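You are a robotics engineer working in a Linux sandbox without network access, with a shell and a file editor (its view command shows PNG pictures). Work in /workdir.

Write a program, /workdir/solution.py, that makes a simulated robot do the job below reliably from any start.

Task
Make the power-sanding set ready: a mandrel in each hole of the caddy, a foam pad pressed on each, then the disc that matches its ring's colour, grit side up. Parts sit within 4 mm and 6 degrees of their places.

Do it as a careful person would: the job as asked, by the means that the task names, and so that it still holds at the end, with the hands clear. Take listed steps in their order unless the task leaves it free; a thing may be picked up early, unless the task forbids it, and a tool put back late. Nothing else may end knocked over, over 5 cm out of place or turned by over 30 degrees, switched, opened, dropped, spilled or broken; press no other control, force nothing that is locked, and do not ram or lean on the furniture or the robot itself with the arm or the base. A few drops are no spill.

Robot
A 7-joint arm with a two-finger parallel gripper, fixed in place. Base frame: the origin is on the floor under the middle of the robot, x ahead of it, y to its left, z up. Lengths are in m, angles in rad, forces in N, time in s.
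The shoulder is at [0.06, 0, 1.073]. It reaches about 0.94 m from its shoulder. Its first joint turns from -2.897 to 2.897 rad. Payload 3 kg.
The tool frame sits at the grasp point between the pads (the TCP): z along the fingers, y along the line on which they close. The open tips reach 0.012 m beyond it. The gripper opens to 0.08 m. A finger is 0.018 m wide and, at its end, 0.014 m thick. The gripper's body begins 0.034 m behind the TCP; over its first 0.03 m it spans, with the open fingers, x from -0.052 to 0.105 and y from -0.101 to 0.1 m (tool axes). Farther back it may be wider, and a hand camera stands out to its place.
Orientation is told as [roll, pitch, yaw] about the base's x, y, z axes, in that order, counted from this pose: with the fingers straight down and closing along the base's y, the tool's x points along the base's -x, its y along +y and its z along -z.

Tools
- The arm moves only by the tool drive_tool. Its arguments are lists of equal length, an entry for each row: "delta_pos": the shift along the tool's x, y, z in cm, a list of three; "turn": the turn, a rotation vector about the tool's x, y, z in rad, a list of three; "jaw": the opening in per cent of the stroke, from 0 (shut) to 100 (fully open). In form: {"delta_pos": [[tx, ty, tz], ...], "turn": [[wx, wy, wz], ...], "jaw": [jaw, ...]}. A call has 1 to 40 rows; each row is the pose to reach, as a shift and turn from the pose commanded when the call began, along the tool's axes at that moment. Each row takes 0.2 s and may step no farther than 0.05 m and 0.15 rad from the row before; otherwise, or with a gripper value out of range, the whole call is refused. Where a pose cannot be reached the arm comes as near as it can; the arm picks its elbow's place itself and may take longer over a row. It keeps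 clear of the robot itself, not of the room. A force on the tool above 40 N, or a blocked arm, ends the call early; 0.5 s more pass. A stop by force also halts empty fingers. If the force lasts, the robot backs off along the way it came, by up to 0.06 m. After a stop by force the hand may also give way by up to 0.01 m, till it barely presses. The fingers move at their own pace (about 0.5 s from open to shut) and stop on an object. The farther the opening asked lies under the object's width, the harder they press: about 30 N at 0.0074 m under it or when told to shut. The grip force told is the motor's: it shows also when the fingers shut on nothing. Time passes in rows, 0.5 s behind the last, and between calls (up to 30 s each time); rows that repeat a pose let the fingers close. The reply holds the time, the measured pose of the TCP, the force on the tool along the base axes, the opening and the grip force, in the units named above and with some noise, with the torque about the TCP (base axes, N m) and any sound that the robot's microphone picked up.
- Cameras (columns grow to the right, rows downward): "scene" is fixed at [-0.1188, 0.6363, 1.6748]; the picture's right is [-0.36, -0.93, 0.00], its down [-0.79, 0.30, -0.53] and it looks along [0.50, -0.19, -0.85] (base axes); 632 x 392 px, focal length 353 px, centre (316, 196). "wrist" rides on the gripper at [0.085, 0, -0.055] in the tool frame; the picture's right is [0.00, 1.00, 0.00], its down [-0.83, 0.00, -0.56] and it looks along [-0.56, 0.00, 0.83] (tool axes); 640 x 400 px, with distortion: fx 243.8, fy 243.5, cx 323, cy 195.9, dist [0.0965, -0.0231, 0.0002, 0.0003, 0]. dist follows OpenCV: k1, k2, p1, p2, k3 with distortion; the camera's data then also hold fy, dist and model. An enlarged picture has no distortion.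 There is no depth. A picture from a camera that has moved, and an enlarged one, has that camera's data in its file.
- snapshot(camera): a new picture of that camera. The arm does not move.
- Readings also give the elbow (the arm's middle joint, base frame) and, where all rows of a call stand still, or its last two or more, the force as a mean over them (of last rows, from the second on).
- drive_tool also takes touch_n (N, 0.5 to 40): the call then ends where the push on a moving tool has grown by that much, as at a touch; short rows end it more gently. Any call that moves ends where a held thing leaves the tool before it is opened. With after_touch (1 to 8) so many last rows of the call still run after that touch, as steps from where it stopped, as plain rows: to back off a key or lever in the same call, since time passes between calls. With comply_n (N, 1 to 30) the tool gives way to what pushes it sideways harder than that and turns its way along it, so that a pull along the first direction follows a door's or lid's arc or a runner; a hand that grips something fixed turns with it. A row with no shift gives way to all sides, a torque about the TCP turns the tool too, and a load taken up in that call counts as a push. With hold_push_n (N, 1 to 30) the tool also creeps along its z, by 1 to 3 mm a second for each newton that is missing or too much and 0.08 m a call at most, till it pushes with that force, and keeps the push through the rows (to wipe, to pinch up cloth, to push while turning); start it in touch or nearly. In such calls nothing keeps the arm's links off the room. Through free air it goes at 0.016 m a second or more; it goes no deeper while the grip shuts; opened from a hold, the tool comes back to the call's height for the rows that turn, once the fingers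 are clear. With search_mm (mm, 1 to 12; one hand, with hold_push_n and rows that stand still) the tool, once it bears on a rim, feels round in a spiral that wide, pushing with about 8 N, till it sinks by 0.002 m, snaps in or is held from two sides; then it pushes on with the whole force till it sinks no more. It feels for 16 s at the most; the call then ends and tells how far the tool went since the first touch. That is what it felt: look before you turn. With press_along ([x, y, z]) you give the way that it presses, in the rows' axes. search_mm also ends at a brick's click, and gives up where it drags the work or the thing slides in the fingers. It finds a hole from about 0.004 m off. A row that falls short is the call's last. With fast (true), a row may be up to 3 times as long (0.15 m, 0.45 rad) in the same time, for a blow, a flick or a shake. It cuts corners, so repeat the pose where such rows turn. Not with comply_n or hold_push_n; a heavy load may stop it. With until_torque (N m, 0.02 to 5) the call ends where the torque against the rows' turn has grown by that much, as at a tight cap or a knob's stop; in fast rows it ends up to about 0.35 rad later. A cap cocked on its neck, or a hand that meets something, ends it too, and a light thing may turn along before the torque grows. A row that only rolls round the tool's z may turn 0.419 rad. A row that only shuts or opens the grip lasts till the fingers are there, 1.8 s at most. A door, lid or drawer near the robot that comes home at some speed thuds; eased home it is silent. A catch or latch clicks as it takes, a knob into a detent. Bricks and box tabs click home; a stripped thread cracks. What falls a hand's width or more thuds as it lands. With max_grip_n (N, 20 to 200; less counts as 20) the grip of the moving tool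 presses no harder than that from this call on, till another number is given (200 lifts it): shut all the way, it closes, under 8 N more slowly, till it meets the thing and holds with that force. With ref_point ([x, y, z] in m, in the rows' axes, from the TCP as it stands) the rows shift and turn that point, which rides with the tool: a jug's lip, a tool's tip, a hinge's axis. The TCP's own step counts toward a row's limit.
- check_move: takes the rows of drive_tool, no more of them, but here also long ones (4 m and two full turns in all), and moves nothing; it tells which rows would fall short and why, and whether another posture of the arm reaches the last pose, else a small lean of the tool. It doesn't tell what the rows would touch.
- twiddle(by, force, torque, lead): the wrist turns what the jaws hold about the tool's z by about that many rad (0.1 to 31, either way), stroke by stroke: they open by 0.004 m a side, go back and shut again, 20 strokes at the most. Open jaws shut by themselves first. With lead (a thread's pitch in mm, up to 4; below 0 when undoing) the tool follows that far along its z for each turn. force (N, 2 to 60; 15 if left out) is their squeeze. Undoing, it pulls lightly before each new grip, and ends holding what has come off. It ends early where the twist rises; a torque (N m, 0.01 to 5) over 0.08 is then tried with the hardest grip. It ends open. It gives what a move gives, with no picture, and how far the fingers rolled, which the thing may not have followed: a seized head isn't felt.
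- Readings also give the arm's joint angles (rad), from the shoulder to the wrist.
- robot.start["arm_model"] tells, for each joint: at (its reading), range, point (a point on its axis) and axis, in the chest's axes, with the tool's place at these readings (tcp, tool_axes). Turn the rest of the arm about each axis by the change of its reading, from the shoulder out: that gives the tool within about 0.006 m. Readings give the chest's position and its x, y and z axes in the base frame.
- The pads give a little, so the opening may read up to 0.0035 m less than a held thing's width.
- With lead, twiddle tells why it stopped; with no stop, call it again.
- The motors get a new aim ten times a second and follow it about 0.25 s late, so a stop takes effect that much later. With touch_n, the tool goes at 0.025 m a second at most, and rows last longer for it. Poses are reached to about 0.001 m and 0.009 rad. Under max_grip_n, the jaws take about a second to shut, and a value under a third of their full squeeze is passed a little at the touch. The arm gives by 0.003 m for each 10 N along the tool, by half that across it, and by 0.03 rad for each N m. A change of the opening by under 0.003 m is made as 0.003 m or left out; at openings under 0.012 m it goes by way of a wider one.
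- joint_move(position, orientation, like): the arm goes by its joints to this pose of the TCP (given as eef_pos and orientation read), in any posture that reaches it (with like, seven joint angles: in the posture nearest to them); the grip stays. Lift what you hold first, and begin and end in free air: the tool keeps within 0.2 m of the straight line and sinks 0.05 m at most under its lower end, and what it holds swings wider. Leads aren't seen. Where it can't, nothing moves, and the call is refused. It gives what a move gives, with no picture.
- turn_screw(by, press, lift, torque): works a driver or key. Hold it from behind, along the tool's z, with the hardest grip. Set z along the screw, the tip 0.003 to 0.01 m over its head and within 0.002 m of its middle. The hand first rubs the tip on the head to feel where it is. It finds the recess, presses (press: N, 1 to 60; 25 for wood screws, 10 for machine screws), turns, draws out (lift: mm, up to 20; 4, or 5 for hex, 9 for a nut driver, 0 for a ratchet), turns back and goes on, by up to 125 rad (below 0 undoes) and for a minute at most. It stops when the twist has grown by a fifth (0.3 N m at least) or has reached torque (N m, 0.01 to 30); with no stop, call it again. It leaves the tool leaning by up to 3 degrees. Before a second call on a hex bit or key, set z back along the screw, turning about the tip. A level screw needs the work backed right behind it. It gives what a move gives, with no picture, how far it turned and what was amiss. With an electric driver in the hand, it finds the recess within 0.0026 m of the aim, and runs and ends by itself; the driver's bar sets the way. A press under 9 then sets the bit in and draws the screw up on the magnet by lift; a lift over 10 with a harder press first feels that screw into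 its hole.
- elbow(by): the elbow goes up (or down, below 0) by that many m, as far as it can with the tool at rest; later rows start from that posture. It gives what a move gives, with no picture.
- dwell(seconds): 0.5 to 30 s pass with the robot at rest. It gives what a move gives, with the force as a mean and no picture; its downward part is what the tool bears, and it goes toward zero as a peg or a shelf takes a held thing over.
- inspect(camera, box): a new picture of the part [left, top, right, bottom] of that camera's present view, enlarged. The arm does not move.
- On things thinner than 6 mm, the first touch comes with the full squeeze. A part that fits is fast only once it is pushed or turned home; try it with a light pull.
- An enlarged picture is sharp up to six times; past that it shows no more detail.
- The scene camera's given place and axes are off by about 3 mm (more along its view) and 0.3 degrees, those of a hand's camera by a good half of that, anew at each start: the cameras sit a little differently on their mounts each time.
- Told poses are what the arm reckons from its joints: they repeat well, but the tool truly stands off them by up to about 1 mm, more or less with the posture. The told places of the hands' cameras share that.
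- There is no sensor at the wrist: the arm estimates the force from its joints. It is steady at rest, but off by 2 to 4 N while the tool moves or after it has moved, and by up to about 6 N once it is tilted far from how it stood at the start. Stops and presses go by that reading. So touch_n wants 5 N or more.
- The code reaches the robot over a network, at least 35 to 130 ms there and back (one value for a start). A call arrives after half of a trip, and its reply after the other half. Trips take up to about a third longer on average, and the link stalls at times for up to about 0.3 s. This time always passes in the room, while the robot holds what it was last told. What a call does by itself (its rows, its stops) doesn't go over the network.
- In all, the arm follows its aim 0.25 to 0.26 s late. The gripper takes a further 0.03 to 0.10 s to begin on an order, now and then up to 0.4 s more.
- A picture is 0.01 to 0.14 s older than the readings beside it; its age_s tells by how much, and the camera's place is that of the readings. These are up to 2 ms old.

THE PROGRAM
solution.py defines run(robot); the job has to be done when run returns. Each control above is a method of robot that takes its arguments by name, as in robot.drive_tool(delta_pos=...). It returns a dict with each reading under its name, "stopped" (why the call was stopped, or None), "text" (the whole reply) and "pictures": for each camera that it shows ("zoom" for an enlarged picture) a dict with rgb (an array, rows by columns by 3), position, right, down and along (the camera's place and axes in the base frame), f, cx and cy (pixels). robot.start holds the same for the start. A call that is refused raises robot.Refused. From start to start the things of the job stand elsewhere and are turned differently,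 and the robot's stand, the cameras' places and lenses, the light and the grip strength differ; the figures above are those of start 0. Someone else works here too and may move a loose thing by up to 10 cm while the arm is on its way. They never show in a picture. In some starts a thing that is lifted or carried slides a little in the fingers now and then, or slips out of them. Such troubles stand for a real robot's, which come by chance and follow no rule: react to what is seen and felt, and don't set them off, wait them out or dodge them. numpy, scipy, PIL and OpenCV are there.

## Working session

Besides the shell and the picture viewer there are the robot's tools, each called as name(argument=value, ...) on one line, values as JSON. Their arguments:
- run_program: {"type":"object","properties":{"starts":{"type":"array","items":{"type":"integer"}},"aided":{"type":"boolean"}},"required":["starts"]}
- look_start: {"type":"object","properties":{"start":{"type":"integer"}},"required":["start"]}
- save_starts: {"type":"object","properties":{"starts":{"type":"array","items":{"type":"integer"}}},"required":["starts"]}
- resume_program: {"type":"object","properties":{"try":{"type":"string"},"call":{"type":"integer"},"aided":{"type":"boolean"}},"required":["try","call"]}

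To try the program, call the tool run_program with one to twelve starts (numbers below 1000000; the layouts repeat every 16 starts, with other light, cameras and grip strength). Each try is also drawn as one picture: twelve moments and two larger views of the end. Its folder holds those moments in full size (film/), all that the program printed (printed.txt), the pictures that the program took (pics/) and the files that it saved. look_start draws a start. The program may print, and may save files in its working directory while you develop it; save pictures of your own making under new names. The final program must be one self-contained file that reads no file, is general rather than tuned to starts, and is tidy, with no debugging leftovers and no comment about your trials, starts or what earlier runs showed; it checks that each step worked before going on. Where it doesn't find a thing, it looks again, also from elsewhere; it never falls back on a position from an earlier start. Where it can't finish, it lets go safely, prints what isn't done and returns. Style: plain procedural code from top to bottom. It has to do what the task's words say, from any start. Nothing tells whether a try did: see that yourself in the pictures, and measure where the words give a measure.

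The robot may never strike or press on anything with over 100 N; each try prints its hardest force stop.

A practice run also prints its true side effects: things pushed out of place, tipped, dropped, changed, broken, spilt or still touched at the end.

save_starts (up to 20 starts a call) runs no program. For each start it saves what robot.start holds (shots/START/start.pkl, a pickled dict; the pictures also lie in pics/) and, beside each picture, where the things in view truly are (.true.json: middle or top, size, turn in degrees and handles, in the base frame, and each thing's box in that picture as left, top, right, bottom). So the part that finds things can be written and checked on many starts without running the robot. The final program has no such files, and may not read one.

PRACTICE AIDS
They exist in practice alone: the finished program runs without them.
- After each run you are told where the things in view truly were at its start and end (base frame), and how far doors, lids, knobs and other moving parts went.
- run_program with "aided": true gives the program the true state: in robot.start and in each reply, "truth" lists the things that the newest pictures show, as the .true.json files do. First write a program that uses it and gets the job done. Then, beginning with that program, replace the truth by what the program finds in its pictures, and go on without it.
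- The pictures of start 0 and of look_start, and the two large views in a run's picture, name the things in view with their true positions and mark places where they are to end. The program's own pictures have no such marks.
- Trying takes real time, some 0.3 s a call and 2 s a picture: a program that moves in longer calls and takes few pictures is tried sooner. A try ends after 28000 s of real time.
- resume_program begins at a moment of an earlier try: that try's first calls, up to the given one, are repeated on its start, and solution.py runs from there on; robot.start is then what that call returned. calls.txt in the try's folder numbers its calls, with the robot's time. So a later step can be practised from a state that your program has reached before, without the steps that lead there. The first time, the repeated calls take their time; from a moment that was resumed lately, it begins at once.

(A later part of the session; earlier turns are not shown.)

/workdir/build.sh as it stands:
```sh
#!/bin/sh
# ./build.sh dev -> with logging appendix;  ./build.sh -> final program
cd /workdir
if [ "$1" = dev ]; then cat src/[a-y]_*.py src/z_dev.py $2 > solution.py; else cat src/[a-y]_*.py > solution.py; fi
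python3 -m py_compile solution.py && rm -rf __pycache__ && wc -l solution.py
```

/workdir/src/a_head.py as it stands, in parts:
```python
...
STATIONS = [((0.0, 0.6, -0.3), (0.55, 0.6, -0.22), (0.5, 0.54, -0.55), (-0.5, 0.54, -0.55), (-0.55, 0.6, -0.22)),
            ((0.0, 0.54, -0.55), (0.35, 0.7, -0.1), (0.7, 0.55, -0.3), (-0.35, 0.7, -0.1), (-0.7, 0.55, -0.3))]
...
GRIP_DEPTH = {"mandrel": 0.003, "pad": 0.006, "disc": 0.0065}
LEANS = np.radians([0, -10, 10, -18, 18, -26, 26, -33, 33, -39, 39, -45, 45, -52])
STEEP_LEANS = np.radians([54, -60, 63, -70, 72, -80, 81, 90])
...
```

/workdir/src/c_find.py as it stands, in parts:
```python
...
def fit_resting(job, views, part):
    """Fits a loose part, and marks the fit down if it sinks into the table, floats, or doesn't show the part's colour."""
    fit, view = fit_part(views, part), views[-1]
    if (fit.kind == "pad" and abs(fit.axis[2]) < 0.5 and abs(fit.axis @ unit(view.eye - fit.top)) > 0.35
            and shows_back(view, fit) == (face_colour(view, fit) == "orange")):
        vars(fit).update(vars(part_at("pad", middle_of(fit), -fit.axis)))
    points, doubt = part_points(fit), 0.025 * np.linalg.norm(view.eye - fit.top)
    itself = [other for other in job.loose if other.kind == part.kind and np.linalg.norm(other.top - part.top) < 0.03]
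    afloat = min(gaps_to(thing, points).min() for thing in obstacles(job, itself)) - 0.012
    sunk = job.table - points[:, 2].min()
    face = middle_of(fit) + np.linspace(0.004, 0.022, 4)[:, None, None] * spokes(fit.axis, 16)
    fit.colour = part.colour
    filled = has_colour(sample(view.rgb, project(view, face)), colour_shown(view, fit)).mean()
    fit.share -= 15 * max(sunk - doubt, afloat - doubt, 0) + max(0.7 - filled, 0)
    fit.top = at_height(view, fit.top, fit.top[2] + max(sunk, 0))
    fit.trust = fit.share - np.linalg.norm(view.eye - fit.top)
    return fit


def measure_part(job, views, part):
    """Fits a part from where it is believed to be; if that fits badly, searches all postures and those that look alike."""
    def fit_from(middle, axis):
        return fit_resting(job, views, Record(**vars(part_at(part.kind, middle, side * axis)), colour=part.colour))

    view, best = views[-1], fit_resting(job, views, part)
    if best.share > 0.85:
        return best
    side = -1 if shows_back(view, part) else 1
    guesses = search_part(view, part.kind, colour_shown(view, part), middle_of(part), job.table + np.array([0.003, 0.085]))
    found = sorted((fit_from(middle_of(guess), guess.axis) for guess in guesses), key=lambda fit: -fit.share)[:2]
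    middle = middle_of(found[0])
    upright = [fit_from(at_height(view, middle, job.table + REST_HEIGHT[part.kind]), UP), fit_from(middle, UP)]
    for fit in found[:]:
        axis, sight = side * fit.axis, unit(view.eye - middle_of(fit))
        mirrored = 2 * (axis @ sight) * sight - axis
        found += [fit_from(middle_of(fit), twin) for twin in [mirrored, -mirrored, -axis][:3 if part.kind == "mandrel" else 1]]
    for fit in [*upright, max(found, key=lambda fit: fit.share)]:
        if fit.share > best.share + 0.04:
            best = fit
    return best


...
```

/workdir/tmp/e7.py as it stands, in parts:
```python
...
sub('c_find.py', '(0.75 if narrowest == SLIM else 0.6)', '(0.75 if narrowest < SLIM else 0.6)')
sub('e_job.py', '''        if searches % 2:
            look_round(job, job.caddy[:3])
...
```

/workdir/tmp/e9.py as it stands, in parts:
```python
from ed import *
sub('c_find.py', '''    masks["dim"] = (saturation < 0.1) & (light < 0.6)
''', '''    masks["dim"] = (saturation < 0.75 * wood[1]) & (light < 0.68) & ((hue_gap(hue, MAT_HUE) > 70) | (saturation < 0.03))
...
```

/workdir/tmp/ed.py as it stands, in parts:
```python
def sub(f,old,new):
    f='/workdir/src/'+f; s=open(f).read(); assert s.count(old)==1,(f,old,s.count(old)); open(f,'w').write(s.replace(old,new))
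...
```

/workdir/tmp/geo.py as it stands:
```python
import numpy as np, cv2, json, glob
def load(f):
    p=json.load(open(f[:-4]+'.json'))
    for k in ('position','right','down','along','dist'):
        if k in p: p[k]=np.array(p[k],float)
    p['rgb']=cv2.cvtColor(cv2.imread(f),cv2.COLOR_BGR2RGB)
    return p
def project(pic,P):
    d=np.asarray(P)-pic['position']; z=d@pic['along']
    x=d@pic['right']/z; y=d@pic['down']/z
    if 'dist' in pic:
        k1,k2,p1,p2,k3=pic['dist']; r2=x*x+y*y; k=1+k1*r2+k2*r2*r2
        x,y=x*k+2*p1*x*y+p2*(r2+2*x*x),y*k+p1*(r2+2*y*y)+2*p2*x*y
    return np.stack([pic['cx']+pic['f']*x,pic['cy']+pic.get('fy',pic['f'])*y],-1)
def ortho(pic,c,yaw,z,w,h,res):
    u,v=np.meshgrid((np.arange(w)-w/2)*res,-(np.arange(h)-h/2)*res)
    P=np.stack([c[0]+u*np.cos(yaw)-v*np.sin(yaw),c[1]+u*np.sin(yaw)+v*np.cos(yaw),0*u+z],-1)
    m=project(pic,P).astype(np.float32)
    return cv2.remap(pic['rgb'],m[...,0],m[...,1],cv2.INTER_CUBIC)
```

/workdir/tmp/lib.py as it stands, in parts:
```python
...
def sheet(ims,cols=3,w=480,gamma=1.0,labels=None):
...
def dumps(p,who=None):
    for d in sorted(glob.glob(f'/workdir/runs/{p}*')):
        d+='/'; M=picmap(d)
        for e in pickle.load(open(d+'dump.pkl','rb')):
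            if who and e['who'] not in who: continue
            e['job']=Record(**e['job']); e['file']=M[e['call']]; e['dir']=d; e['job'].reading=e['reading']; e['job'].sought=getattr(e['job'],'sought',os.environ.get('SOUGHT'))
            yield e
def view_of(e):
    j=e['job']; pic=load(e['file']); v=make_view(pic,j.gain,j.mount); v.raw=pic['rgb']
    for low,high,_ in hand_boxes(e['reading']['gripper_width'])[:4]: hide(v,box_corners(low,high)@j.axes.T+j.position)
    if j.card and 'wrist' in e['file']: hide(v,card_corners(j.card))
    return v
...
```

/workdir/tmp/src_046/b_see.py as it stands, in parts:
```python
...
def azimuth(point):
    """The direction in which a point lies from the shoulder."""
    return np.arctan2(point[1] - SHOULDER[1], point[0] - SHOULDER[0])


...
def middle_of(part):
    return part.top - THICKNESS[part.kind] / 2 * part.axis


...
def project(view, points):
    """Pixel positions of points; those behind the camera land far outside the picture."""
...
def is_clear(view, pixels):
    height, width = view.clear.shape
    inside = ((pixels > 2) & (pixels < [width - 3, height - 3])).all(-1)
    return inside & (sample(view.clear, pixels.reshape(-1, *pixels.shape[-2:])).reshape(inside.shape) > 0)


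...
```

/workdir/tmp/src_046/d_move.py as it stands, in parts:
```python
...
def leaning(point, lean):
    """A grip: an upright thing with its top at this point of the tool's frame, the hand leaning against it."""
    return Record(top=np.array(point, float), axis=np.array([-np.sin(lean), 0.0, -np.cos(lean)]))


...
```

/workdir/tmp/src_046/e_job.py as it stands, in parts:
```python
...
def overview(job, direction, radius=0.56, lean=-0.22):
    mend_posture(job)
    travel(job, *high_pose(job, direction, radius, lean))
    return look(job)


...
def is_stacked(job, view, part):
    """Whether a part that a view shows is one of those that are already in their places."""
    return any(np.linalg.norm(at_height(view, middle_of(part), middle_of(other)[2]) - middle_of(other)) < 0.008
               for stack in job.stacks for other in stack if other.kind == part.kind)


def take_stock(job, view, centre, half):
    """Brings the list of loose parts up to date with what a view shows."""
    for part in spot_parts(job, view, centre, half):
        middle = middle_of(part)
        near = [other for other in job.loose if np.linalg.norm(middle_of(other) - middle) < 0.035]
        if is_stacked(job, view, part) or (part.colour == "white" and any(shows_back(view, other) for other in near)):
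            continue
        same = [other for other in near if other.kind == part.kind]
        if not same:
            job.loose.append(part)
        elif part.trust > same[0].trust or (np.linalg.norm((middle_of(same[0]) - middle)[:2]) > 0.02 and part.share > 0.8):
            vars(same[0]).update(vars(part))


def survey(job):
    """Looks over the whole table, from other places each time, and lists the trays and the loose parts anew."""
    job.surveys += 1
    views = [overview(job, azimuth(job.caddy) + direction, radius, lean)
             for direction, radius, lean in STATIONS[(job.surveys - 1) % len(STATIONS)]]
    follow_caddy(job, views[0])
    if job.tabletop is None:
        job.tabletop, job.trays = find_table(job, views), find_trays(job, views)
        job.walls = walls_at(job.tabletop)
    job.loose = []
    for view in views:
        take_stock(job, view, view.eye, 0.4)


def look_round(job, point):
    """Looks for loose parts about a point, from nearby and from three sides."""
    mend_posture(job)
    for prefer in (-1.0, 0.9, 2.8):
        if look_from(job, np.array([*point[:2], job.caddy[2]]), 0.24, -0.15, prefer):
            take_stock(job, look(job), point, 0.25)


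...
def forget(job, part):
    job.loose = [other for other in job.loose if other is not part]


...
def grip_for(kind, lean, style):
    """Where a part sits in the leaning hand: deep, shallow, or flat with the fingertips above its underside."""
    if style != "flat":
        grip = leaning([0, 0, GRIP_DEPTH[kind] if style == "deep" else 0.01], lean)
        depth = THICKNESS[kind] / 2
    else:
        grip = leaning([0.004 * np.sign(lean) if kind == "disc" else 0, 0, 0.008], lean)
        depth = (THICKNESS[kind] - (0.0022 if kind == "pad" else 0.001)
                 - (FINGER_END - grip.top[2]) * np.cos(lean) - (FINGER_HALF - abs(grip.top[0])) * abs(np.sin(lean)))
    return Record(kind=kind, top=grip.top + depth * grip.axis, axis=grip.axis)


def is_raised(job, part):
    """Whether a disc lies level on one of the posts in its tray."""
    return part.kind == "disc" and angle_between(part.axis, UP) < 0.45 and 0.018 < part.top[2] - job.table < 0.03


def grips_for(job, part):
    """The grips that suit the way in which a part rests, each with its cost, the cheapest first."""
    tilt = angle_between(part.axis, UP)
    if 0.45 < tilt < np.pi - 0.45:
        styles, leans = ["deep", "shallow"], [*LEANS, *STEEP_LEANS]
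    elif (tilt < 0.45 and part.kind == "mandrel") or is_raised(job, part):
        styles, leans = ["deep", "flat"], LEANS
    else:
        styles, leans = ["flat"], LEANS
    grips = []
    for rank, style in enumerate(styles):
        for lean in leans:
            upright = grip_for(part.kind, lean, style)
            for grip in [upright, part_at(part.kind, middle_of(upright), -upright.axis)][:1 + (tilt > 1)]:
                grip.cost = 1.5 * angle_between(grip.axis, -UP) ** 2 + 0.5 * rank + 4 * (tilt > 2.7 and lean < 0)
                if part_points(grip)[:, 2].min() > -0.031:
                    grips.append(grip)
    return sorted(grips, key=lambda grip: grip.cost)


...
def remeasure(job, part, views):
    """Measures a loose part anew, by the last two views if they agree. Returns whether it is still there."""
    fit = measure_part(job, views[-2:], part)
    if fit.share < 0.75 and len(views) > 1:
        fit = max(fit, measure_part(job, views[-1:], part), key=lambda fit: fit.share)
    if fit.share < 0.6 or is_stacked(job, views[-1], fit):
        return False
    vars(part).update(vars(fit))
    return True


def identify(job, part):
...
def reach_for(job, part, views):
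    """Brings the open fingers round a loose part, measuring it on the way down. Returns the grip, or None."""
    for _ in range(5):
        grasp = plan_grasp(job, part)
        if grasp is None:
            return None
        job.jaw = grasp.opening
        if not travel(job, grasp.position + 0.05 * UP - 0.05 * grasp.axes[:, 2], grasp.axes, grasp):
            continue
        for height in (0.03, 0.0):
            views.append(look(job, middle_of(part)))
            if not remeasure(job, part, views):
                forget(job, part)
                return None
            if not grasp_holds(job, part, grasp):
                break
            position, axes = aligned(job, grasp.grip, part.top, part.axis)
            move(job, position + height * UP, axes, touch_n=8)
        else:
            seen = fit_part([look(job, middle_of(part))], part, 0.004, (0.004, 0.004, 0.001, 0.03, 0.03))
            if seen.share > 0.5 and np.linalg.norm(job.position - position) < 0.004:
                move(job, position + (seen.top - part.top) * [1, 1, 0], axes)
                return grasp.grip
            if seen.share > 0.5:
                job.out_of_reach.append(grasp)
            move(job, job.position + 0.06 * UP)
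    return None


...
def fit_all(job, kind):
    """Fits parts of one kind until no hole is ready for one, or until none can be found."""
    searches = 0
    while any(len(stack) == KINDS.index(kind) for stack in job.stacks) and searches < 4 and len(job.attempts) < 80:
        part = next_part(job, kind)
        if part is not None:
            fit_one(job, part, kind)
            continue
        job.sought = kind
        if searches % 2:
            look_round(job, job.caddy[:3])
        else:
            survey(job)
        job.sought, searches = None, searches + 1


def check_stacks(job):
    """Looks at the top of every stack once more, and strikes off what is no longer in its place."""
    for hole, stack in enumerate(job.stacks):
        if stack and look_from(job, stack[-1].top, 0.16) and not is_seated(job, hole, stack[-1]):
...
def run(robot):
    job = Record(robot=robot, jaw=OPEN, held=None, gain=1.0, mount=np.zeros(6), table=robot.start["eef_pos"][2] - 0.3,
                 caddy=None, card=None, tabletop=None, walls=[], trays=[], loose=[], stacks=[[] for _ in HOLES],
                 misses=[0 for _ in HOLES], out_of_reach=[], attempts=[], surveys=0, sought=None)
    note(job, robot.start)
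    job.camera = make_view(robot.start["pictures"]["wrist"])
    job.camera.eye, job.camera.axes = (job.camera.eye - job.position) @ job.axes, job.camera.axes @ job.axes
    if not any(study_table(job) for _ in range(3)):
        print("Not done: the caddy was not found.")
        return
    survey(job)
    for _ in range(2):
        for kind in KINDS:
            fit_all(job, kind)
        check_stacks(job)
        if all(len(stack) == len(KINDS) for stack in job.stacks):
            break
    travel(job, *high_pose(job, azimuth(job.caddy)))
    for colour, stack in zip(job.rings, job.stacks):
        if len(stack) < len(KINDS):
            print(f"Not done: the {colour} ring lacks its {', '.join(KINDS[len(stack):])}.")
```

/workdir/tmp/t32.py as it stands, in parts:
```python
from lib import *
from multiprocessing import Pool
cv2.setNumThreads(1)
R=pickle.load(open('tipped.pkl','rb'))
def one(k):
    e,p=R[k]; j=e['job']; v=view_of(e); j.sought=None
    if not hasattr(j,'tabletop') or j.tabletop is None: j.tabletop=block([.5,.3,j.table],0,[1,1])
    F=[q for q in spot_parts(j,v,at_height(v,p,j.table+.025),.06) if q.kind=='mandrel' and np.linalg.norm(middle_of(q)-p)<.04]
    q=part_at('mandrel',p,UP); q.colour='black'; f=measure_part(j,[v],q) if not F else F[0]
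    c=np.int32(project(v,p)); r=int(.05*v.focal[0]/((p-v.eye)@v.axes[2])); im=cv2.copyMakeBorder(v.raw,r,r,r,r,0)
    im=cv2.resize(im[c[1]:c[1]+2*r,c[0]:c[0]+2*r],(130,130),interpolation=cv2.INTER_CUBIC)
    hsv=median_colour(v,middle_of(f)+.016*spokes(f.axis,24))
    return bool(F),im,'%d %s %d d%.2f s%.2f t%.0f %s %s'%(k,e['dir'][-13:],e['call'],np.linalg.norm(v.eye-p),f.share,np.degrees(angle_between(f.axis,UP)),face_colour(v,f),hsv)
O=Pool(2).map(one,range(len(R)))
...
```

View /workdir/tmp/a.png

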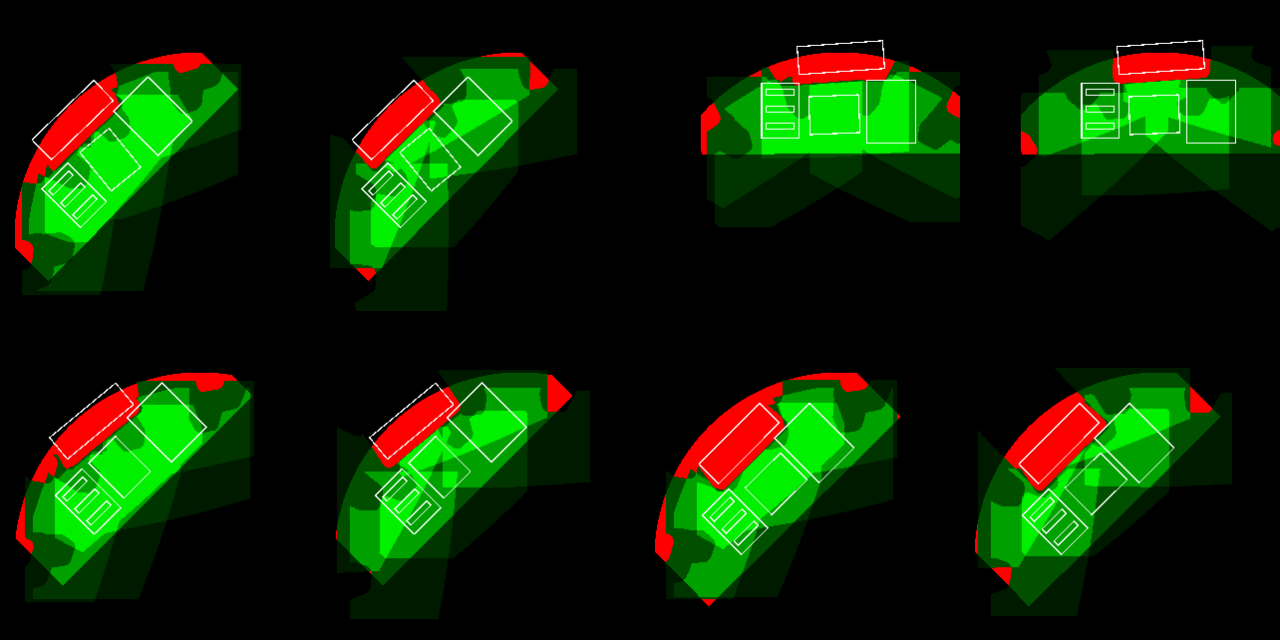

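```bash
cd /workdir/tmp && cat > e10.py <<'EOF'
from ed import *
sub('e_job.py', '''    job.surveys += 1
    views = [overview(job, azimuth(job.caddy) + direction, radius, lean)
             for direction, radius, lean in STATIONS[(job.surveys - 1) % len(STATIONS)]]
''', '''    rounds, index = divmod(job.surveys, len(STATIONS))
    job.surveys += 1
    ahead = azimuth(job.caddy) + (0.0, 0.15, -0.15)[rounds % 3]
    views = [overview(job, ahead + direction, radius, lean) for direction, radius, lean in STATIONS[index]]
''')
sub('e_job.py', '''    if fit.share < 0.6 or is_stacked(job, views[-1], fit):
        return False
''', '''    if fit.share < 0.6 or is_stacked(job, views[-1], fit):
        forget(job, part)
        if part.share > 0.8:
            job.lost.append(part)
        return False
''')
sub('e_job.py', '''Returns whether it is still there."""
    fit = measure_part''', '''Returns whether it is still there."""
    fit = measure_part''')
sub('e_job.py', '''            if not remeasure(job, part, views):
                forget(job, part)
                return None
''', '''            if not remeasure(job, part, views):
                return None
''')
sub('e_job.py', '''    if not remeasure(job, part, views):
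        forget(job, part)
        return
''', '''    if not remeasure(job, part, views):
        return
''')
sub('e_job.py', '''        job.sought = kind
        if searches % 2:
            look_round(job, job.caddy[:3])
        else:
            survey(job)
        job.sought, searches = None, searches + 1
''', '''        job.sought = kind
        if job.lost:
            look_round(job, job.lost.pop().top)
        else:
            if searches % 2:
                look_round(job, job.caddy[:3])
            else:
                survey(job)
            searches += 1
        job.sought = None
''')
sub('e_job.py', '''    searches = 0
    while''', '''    searches, job.lost = 0, []
    while''')
sub('e_job.py', 'attempts=[], surveys=0, sought=None)', 'attempts=[], lost=[], surveys=0, sought=None)')
sub('e_job.py', '''    """Where a part sits in the leaning hand: deep, shallow, or flat with the fingertips above its underside."""
    if style != "flat":
        grip = leaning([0, 0, GRIP_DEPTH[kind] if style == "deep" else 0.01], lean)
''', '''    """Where a part sits in the leaning hand: at one of three depths, or flat with the fingertips above its underside."""
    if style != "flat":
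        grip = leaning([0, 0, {"deep": GRIP_DEPTH[kind], "medium": 0.007, "shallow": 0.01}[style]], lean)
''')
sub('e_job.py', '''        styles, leans = ["deep", "shallow"], [*LEANS, *STEEP_LEANS]
    elif (tilt < 0.45 and part.kind == "mandrel") or is_raised(job, part):
        styles, leans = ["deep", "flat"], LEANS
    else:
        styles, leans = ["flat"], LEANS
    grips = []
    for rank, style in enumerate(styles):
''', '''        styles, leans = {"deep": 0.0, "shallow": 0.5}, [*LEANS, *STEEP_LEANS]
    elif tilt < 0.45 and part.kind == "mandrel":
        styles, leans = {"deep": 0.0, "medium": 0.4, "flat": 2.0}, LEANS
    elif is_raised(job, part):
        styles, leans = {"deep": 0.0, "flat": 0.5}, LEANS
    else:
        styles, leans = {"flat": 0.0}, LEANS
    grips = []
    for style, toll in styles.items():
''')
sub('e_job.py', '** 2 + 0.5 * rank + 4', '** 2 + toll + 4')
EOF
python3 e10.py && python3 t28.py | tail -22; cd ..; tmp/lg.sh 046_start318 170 280 150; tmp/lg.sh 046_start319 76 84 150;  tmp/lg.sh 046_start319 225 262 150
```

```text
[('black', array([0.4 , 0.82, 0.76]), np.float64(0.854463312905033))]
249 dim [0.4  0.83 0.76] in 0.3435351867440891 0.6186482141676971 [0.41 0.8  0.78] [0.01 0.09 1.  ] black 0.314037288404708
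[('black', array([0.41, 0.8 , 0.78]), np.float64(0.6186482141676971))]
262 dim [0.4  0.82 0.76] in 0.3520363123674012 0.8515264883591902 [0.4  0.82 0.78] [-0.12  0.83  0.55] black 0.3222712101528251
[('black', array([0.4 , 0.82, 0.78]), np.float64(0.8515264883591902))]
[('black', array([0.41, 0.79, 0.78]), np.float64(0.8909644562250741))] {'centre': array([0.6 , 0.56, 0.74]), 'yaw': np.float64(2.361844186707866), 'half': array([0.68, 0.39]), 'radius': 0.0, 'slope': 0.0}
[ 2.1  0.  -1.3] -26 grip 0.31 pose 1.07 gap 6.3 stretch 0.714 1.15
[ 2.6  0.  -1. ] -33 grip 0.50 pose 0.41 gap 6.2 stretch 0.703 1.79
[ 3.   0.  -0.7] -39 grip 0.69 pose 0.34 gap 7.8 stretch 0.706 2.12
[2.1 0.  2.7] -26 grip 0.71 pose 0.72 gap 5.3 stretch 0.709 0.48
[2.6 0.  3. ] -33 grip 0.90 pose 0.38 gap 6.2 stretch 0.700 1.55
[ 3.4  0.  -0.4] -45 grip 0.93 pose 0.33 gap 8.4 stretch 0.700 2.49
[3.  0.  3.3] -39 grip 1.09 pose 0.19 gap 11.4 stretch 0.703 1.93
[3.8 0.  0. ] -52 grip 1.24 pose 0.63 gap 7.0 stretch 0.696 2.81
[3.4 0.  3.6] -45 grip 1.33 pose 0.16 gap 12.0 stretch 0.697 2.22
[3.8 0.  4. ] -52 grip 1.64 pose 0.75 gap 7.3 stretch 0.687 2.65
[0.5 0.  7. ] -26 grip 2.31 pose 0.54 gap 6.6 stretch 0.708 0.19
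[-0.5  0.   7. ] 26 grip 2.31 pose 3.34 gap -0.6 stretch 0.711 0.17
[0.2 0.  7.7] -33 grip 2.50 pose 0.28 gap 8.0 stretch 0.703 0.64
[-0.1  0.   8.1] -39 grip 2.69 pose 0.16 gap 12.4 stretch 0.701 0.78
[-0.4  0.   8.4] -45 grip 2.93 pose 0.11 gap 14.0 stretch 0.695 1.06
[-0.8  0.   8.6] -52 grip 3.24 pose 0.26 gap 7.7 stretch 0.700 1.9
[173] remeasure True black 1 views share 0.91 at [698.6, 442.5, 787.7] tilt 0.7 ERR [1.8, 0.7, 1.2] truetilt 0
[173] plan_grasp mandrel black at [698.6, 442.5, 787.7] tilt 0.7 -> lean 0 yaw 48 gap 21.2 stretch 0.691 cost 0.11
[176] remeasure True black 2 views share 0.94 at [698.6, 442.4, 787.5] tilt 0.8 ERR [1.7, 0.7, 1.0] truetilt 0
[177] STOP {'heard': 'thud, thud'} [0.6987, 0.4428, 0.8154] 0.0685
[178] remeasure False black 3 views share 0.15 at [698.6, 442.4, 787.5] tilt 0.8 
[178] reach_for False share 0.15 q [0.7, 1.1, -0.2, 1.1, 0.2, 1.0, -0.9]
[182] remeasure True black 1 views share 0.92 at [590.7, 447.6, 787.4] tilt 0.3 ERR [1.8, 0.6, 0.9] truetilt 0
[182] plan_grasp mandrel black at [590.7, 447.6, 787.4] tilt 0.3 -> lean 0 yaw 50 gap 32.5 stretch 0.611 cost 0.10
[185] remeasure True black 2 views share 0.94 at [590.6, 447.5, 787.4] tilt 0.3 ERR [1.7, 0.6, 0.9] truetilt 0
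[187] remeasure True black 3 views share 0.86 at [590.5, 447.4, 787.9] tilt 0.6 ERR [1.3, 0.3, 1.4] truetilt 0
[190] reach_for True share 0.99 q [0.8, 0.8, -0.2, 1.6, 0.2, 0.8, -1.0]
[194] measure_held True share 0.95 top [-0.5, -0.2, -1.3] axis [0.2, 0.1] w 36.9 f 14 ERR [1.6, 1.1, 1.0] truetilt 1
[197] follow_caddy True share 1.00 moved 0.3
[198] measure_seat hole 5 [-0.3, -0.1, 0.2]
[199] measure_held True share 0.94 top [-0.6, -0.1, -1.2] axis [0.3, 0.2] w 36.9 f 13 ERR [2.0, 0.5, 0.7] truetilt 1
[201] measure_held True share 0.96 top [-0.7, -0.1, -1.2] axis [0.4, 0.3] w 36.9 f 13 ERR [1.7, -0.0, 0.3] truetilt 0
[207] lower_mandrel True off [-0.2, 0.1, -0.8]
[210] is_seated BIAS mandrel 0.14 0.14 -0.81 aim 0.25 0.10 0.21 lean 0
[210] is_seated True hole 5 share 0.92 off [-0.5, -0.1, -0.6] tilt 0.1 ERR [1.3, 0.2, -0.2] truetilt 0
[215] remeasure False black 1 views share 0.46 at [804.4, 398.0, 765.0] tilt 100.7 
[219] remeasure True black 1 views share 0.84 at [762.9, 478.7, 741.0] tilt 179.7 ERR [0.9, 0.8, 1.5] truetilt 180
[219] plan_grasp mandrel black at [762.9, 478.7, 741.0] tilt 179.7 -> lean 147 yaw 139 gap 0.9 stretch 0.705 cost 24.13
[222] remeasure True black 2 views share 0.81 at [762.8, 478.8, 741.2] tilt 179.3 ERR [1.0, 0.9, 1.7] truetilt 180
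[224] remeasure True black 3 views share 0.84 at [762.9, 479.1, 741.1] tilt 179.6 ERR [0.7, 1.1, 1.6] truetilt 180
[227] reach_for True share 0.77 q [0.8, 1.3, -0.2, 0.9, -0.4, 0.6, -2.0]
[232] measure_held True MULTI share 0.84 top [-5.2, -0.0, 15.9] axis [-31.2, -0.1] w 36.6 f 14 ERR [0.3, 0.9, 0.6] truetilt 180
[232] seat FAILED holding True at [758.1, 479.4, 776.2]
[238] set_aside at [633.5, 474.3, 819.9]
[248] look_round loose [0, 6, 6]
[264] follow_caddy True share 0.91 moved 1.0
[264] survey loose [2, 6, 6] stacks [1, 1, 1, 1, 0, 1] trays 5
[268] remeasure False black 1 views share 0.91 at [644.7, -57.5, 779.4] tilt 61.8 ERR [18.9, -17.6, -7.8] truetilt 0
[272] remeasure True black 1 views share 0.93 at [622.3, 477.5, 767.3] tilt 59.7 ERR [0.8, -0.0, 1.4] truetilt 60
[272] plan_grasp mandrel black at [622.3, 477.5, 767.3] tilt 59.7 -> lean 18 yaw 125 gap 8.8 stretch 0.611 cost 0.84
[276] remeasure True black 2 views share 0.94 at [621.9, 478.0, 767.3] tilt 59.5 ERR [0.4, 0.5, 1.3] truetilt 60
[278] remeasure True black 3 views share 0.89 at [621.9, 478.0, 767.3] tilt 59.6 ERR [0.5, 0.5, 1.4] truetilt 60
[78] remeasure True black 2 views share 0.94 at [699.7, 131.9, 794.9] tilt 0.6 
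[79] STOP {'heard': 'thud'} [0.7, 0.1313, 0.8226] 0.0675
[80] remeasure False black 3 views share 0.46 at [699.7, 131.9, 794.9] tilt 0.6 
[80] reach_for False share 0.46 q [0.4, 0.7, -0.2, 1.8, 0.2, 0.7, 0.1]
[84] remeasure True black 1 views share 0.90 at [661.1, 227.5, 794.8] tilt 0.7 ERR [0.4, -0.5, -0.7] truetilt 0
[84] plan_grasp mandrel black at [661.1, 227.5, 794.8] tilt 0.7 -> lean 0 yaw 54 gap 15.8 stretch 0.557 cost 0.27
[227] remeasure False black 1 views share 0.90 at [702.6, -19.5, 781.9] tilt 85.0 ERR [14.4, 16.7, 3.8] truetilt 0
[231] remeasure True black 1 views share 0.78 at [682.2, 190.2, 764.0] tilt 139.9 
[231] plan_grasp mandrel black at [682.2, 190.2, 764.0] tilt 139.9 -> lean 110 yaw 158 gap -1.8 stretch 0.502 cost 18.42
[235] remeasure True black 2 views share 0.74 at [681.9, 190.1, 764.6] tilt 139.3 
[237] remeasure True black 3 views share 0.76 at [681.8, 190.2, 764.0] tilt 139.4 
[240] reach_for True share 0.87 q [0.5, 0.7, -0.3, 1.9, -1.1, 0.1, -1.6]
[244] measure_held True share 0.88 top [-5.4, -0.4, 10.6] axis [-54.0, 1.4] w 36.3 f 14 
[244] seat FAILED holding True at [679.0, 190.6, 794.5]
[249] set_aside at [679.3, 384.6, 821.9]
[260] look_round loose [0, 6, 6]
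```

```bash
cd /workdir/tmp && time python3 t12.py 046 035 | cut -c1-250
```

```text
046_start316 n=16 t=12 max [10.  5.] med [4. 2.] 
046_start317 n=16 t=17 max [9. 4.] med [2. 2.] F black [420 798 772] t42 s0.85 e176 in64
046_start318 n=16 t=17 max [ 9. 18.] med [6. 3.] F black [831 427 783] t58 s1.00 e150 in18; F black [ 520 -638  762] t131 s0.74 e870 in240
046_start319 n=16 t=15 max [ 9. 13.] med [6. 3.] 
046_start320 n=16 t=12 max [18. 30.] med [4. 3.] 
046_start321 n=18 t=18 max [ 7. 17.] med [5. 2.] 
046_start322 n=16 t=28 max [10. 17.] med [5. 3.] 
046_start323 n=16 t=14 max [ 7. 12.] med [3. 3.] F black [271 824 778] t41 s0.92 e25 in9; MISSED sanding mandrel [0.266, 0.814, 0.772] 0
046_start324 n=16 t=11 max [14. 40.] med [7. 3.] F black [383 515 777] t32 s0.92 e20 in-8; MISSED sanding mandrel [0.387, 0.509, 0.772] 0
046_start325 n=16 t=15 max [19. 42.] med [4. 2.] F black [123 570 798] t65 s0.63 e36 in25
046_start326 n=16 t=15 max [11.  5.] med [2. 2.] F black [161 866 771] t44 s0.93 e26 in44; MISSED sanding mandrel [0.16, 0.854, 0.763] 0
046_start327 n=16 t=16 max [ 8. 20.] med [4. 2.] F black [155 408 828] t1 s0.63 e41 in17
035_start208 n=18 t=13 max [ 7. 11.] med [3. 2.] F black [405 833 773] t53 s0.96 e28 in28; MISSED sanding mandrel [0.397, 0.824, 0.763] 0
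035_start209 n=16 t=15 max [13. 22.] med [3. 2.] 
035_start210 n=16 t=36 max [10. 17.] med [5. 3.] 
035_start211 n=16 t=15 max [11. 12.] med [3. 2.] 
035_start212 n=16 t=10 max [ 9. 17.] med [6. 3.] 
035_start213 n=16 t=16 max [11. 14.] med [4. 3.] 
035_start214 n=16 t=15 max [11.  5.] med [3. 2.] 
035_start215 n=16 t=18 max [17. 32.] med [4. 3.] F black [323 784 771] t43 s0.88 e210 in92
035_start216 n=16 t=14 max [ 9. 16.] med [4. 3.] 
035_start217 n=16 t=18 max [16. 34.] med [5. 3.] 
035_start218 n=16 t=13 max [ 8. 11.] med [2. 3.] F black [232 720 775] t35 s0.83 e22 in5; MISSED sanding mandrel [0.229, 0.713, 0.772] 0
035_start219 n=16 t=16 max [13. 47.] med [2. 1.] F black [279 861 777] t33 s0.80 e197 in107
real	3m25.188s
user	6m35.505s
sys	0m0.692s
```

```bash
cd /workdir/tmp; python3 - <<'EOF'
from lib import *
for e in dumps('046_start325'):
    T=[t for t in e['truth'] if 'leaf' in t['name']]
    if T and e['job'].card: print(T[0],vars(e['job'].card)); break
E=list(dumps('046_start318')); k=[i for i,e in enumerate(E) if e['who']=='fit_one'][0]; ims=[]
for e in E[k-5:k]:
    v=view_of(e); im=v.raw.copy(); im[v.clear==0]//=2
    for p in ([.831,.427,.783],[.52,-.638,.762]): cv2.circle(im,tuple(np.int32(np.clip(project(v,np.array(p)),-99,999))),14,(255,0,0),1)
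    ims.append(im)
sheet(ims,3,520,.7)
EOF
```

```text
(no output)
```

View /workdir/tmp/a.png

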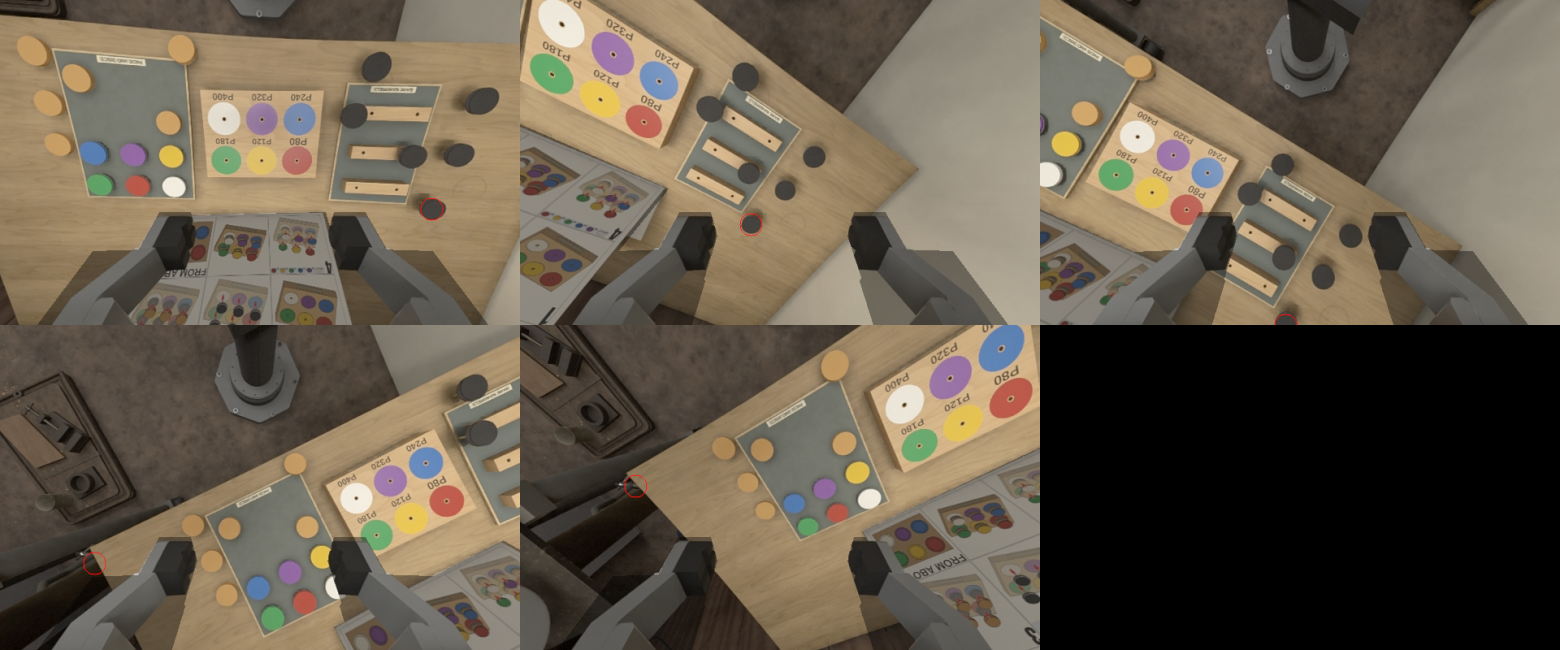

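```bash
cd /workdir/tmp && cat > e11.py <<'EOF'
from ed import *
sub('c_find.py', '''    fit.trust = fit.share - np.linalg.norm(view.eye - fit.top)
''', '''    fit.whole = is_clear(view, project(view, points)[None]).mean() > 0.9
    fit.trust = fit.share - np.linalg.norm(view.eye - fit.top) + 0.3 * fit.whole
''')
sub('e_job.py', '''        same = [other for other in near if other.kind == part.kind]
        if not same:
            job.loose.append(part)
        elif part.trust > same[0].trust or (np.linalg.norm((middle_of(same[0]) - middle)[:2]) > 0.02 and part.share > 0.8):
            vars(same[0]).update(vars(part))
''', '''        same = next((other for other in near if other.kind == part.kind), None)
        if same is None:
            job.loose.append(part)
            continue
        moved = part.whole and part.share > 0.8 and np.linalg.norm((middle_of(same) - middle)[:2]) > 0.02
        if moved or part.trust > same.trust:
            vars(same).update(vars(part))
''')
EOF
python3 e11.py; python3 t12.py 046_start317 046_start318 046_start32[3-7] | cut -c1-250; cat drop.py; cd ..; ./build.sh dev tmp/drop.py
```

```text
046_start317 n=16 t=14 max [9. 4.] med [2. 2.] F black [420 798 772] t42 s0.85 e176 in64
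046_start318 n=16 t=15 max [ 9. 18.] med [6. 3.] F black [844 432 764] t61 s0.93 e162 in18; F black [ 520 -638  762] t131 s0.74 e870 in240
046_start323 n=16 t=13 max [ 7. 12.] med [4. 2.] 
046_start324 n=16 t=10 max [10. 24.] med [7. 3.] F black [383 515 777] t32 s0.92 e20 in-8; MISSED sanding mandrel [0.387, 0.509, 0.772] 0
046_start325 n=16 t=15 max [19.  5.] med [3. 2.] F black [123 570 798] t65 s0.63 e36 in25
046_start326 n=16 t=14 max [11.  5.] med [2. 2.] F black [164 869 763] t63 s0.89 e34 in48; MISSED sanding mandrel [0.16, 0.854, 0.763] 0
046_start327 n=16 t=15 max [ 8. 20.] med [4. 2.] F black [155 408 828] t1 s0.63 e41 in17
_DROP.update(mandrel=0.4, pad=0.4, disc=0.4)
1753 solution.py
```

```bash
cd /workdir/tmp && cat > e12.py <<'EOF'
from ed import *
sub('c_find.py', '''    for fit in [*upright, max(found, key=lambda fit: fit.share)]:
        if fit.share > best.share + 0.04:
            best = fit
    return best
''', '''    for fit in upright:
        if fit.share > best.share + 0.04:
            best = fit
    fit = max(found, key=lambda fit: fit.share)
    return fit if fit.share > best.share + max(0.04, 0.25 * np.linalg.norm(view.eye - middle) - 0.02) else best
''')
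EOF
python3 e12.py; python3 t12.py 046_start317 046_start318 046_start32[3-7] 035_start21[589] | cut -c1-250; python3 t32.py | head -1
```

```text
046_start317 n=16 t=15 max [9. 4.] med [2. 2.] 
046_start318 n=16 t=15 max [10. 17.] med [6. 3.] F black [ 520 -638  762] t131 s0.74 e870 in240
046_start323 n=16 t=13 max [ 7. 12.] med [4. 2.] 
046_start324 n=16 t=10 max [10. 24.] med [7. 3.] 
046_start325 n=16 t=15 max [19.  5.] med [3. 2.] F black [123 570 798] t65 s0.63 e36 in25
046_start326 n=16 t=14 max [11.  5.] med [2. 2.] 
046_start327 n=16 t=15 max [ 8. 20.] med [4. 2.] F black [155 408 828] t1 s0.63 e41 in17
035_start215 n=16 t=18 max [17. 32.] med [4. 3.] 
035_start218 n=16 t=13 max [ 8. 11.] med [2. 3.] F black [232 720 775] t35 s0.83 e22 in5; MISSED sanding mandrel [0.229, 0.713, 0.772] 0
035_start219 n=16 t=15 max [ 9. 15.] med [2. 1.] F black [276 852 786] t4 s0.75 e177 in96
82 of 93
```

```bash
cd /workdir && ./build.sh dev tmp/drop.py
```

```text
1754 solution.py
```

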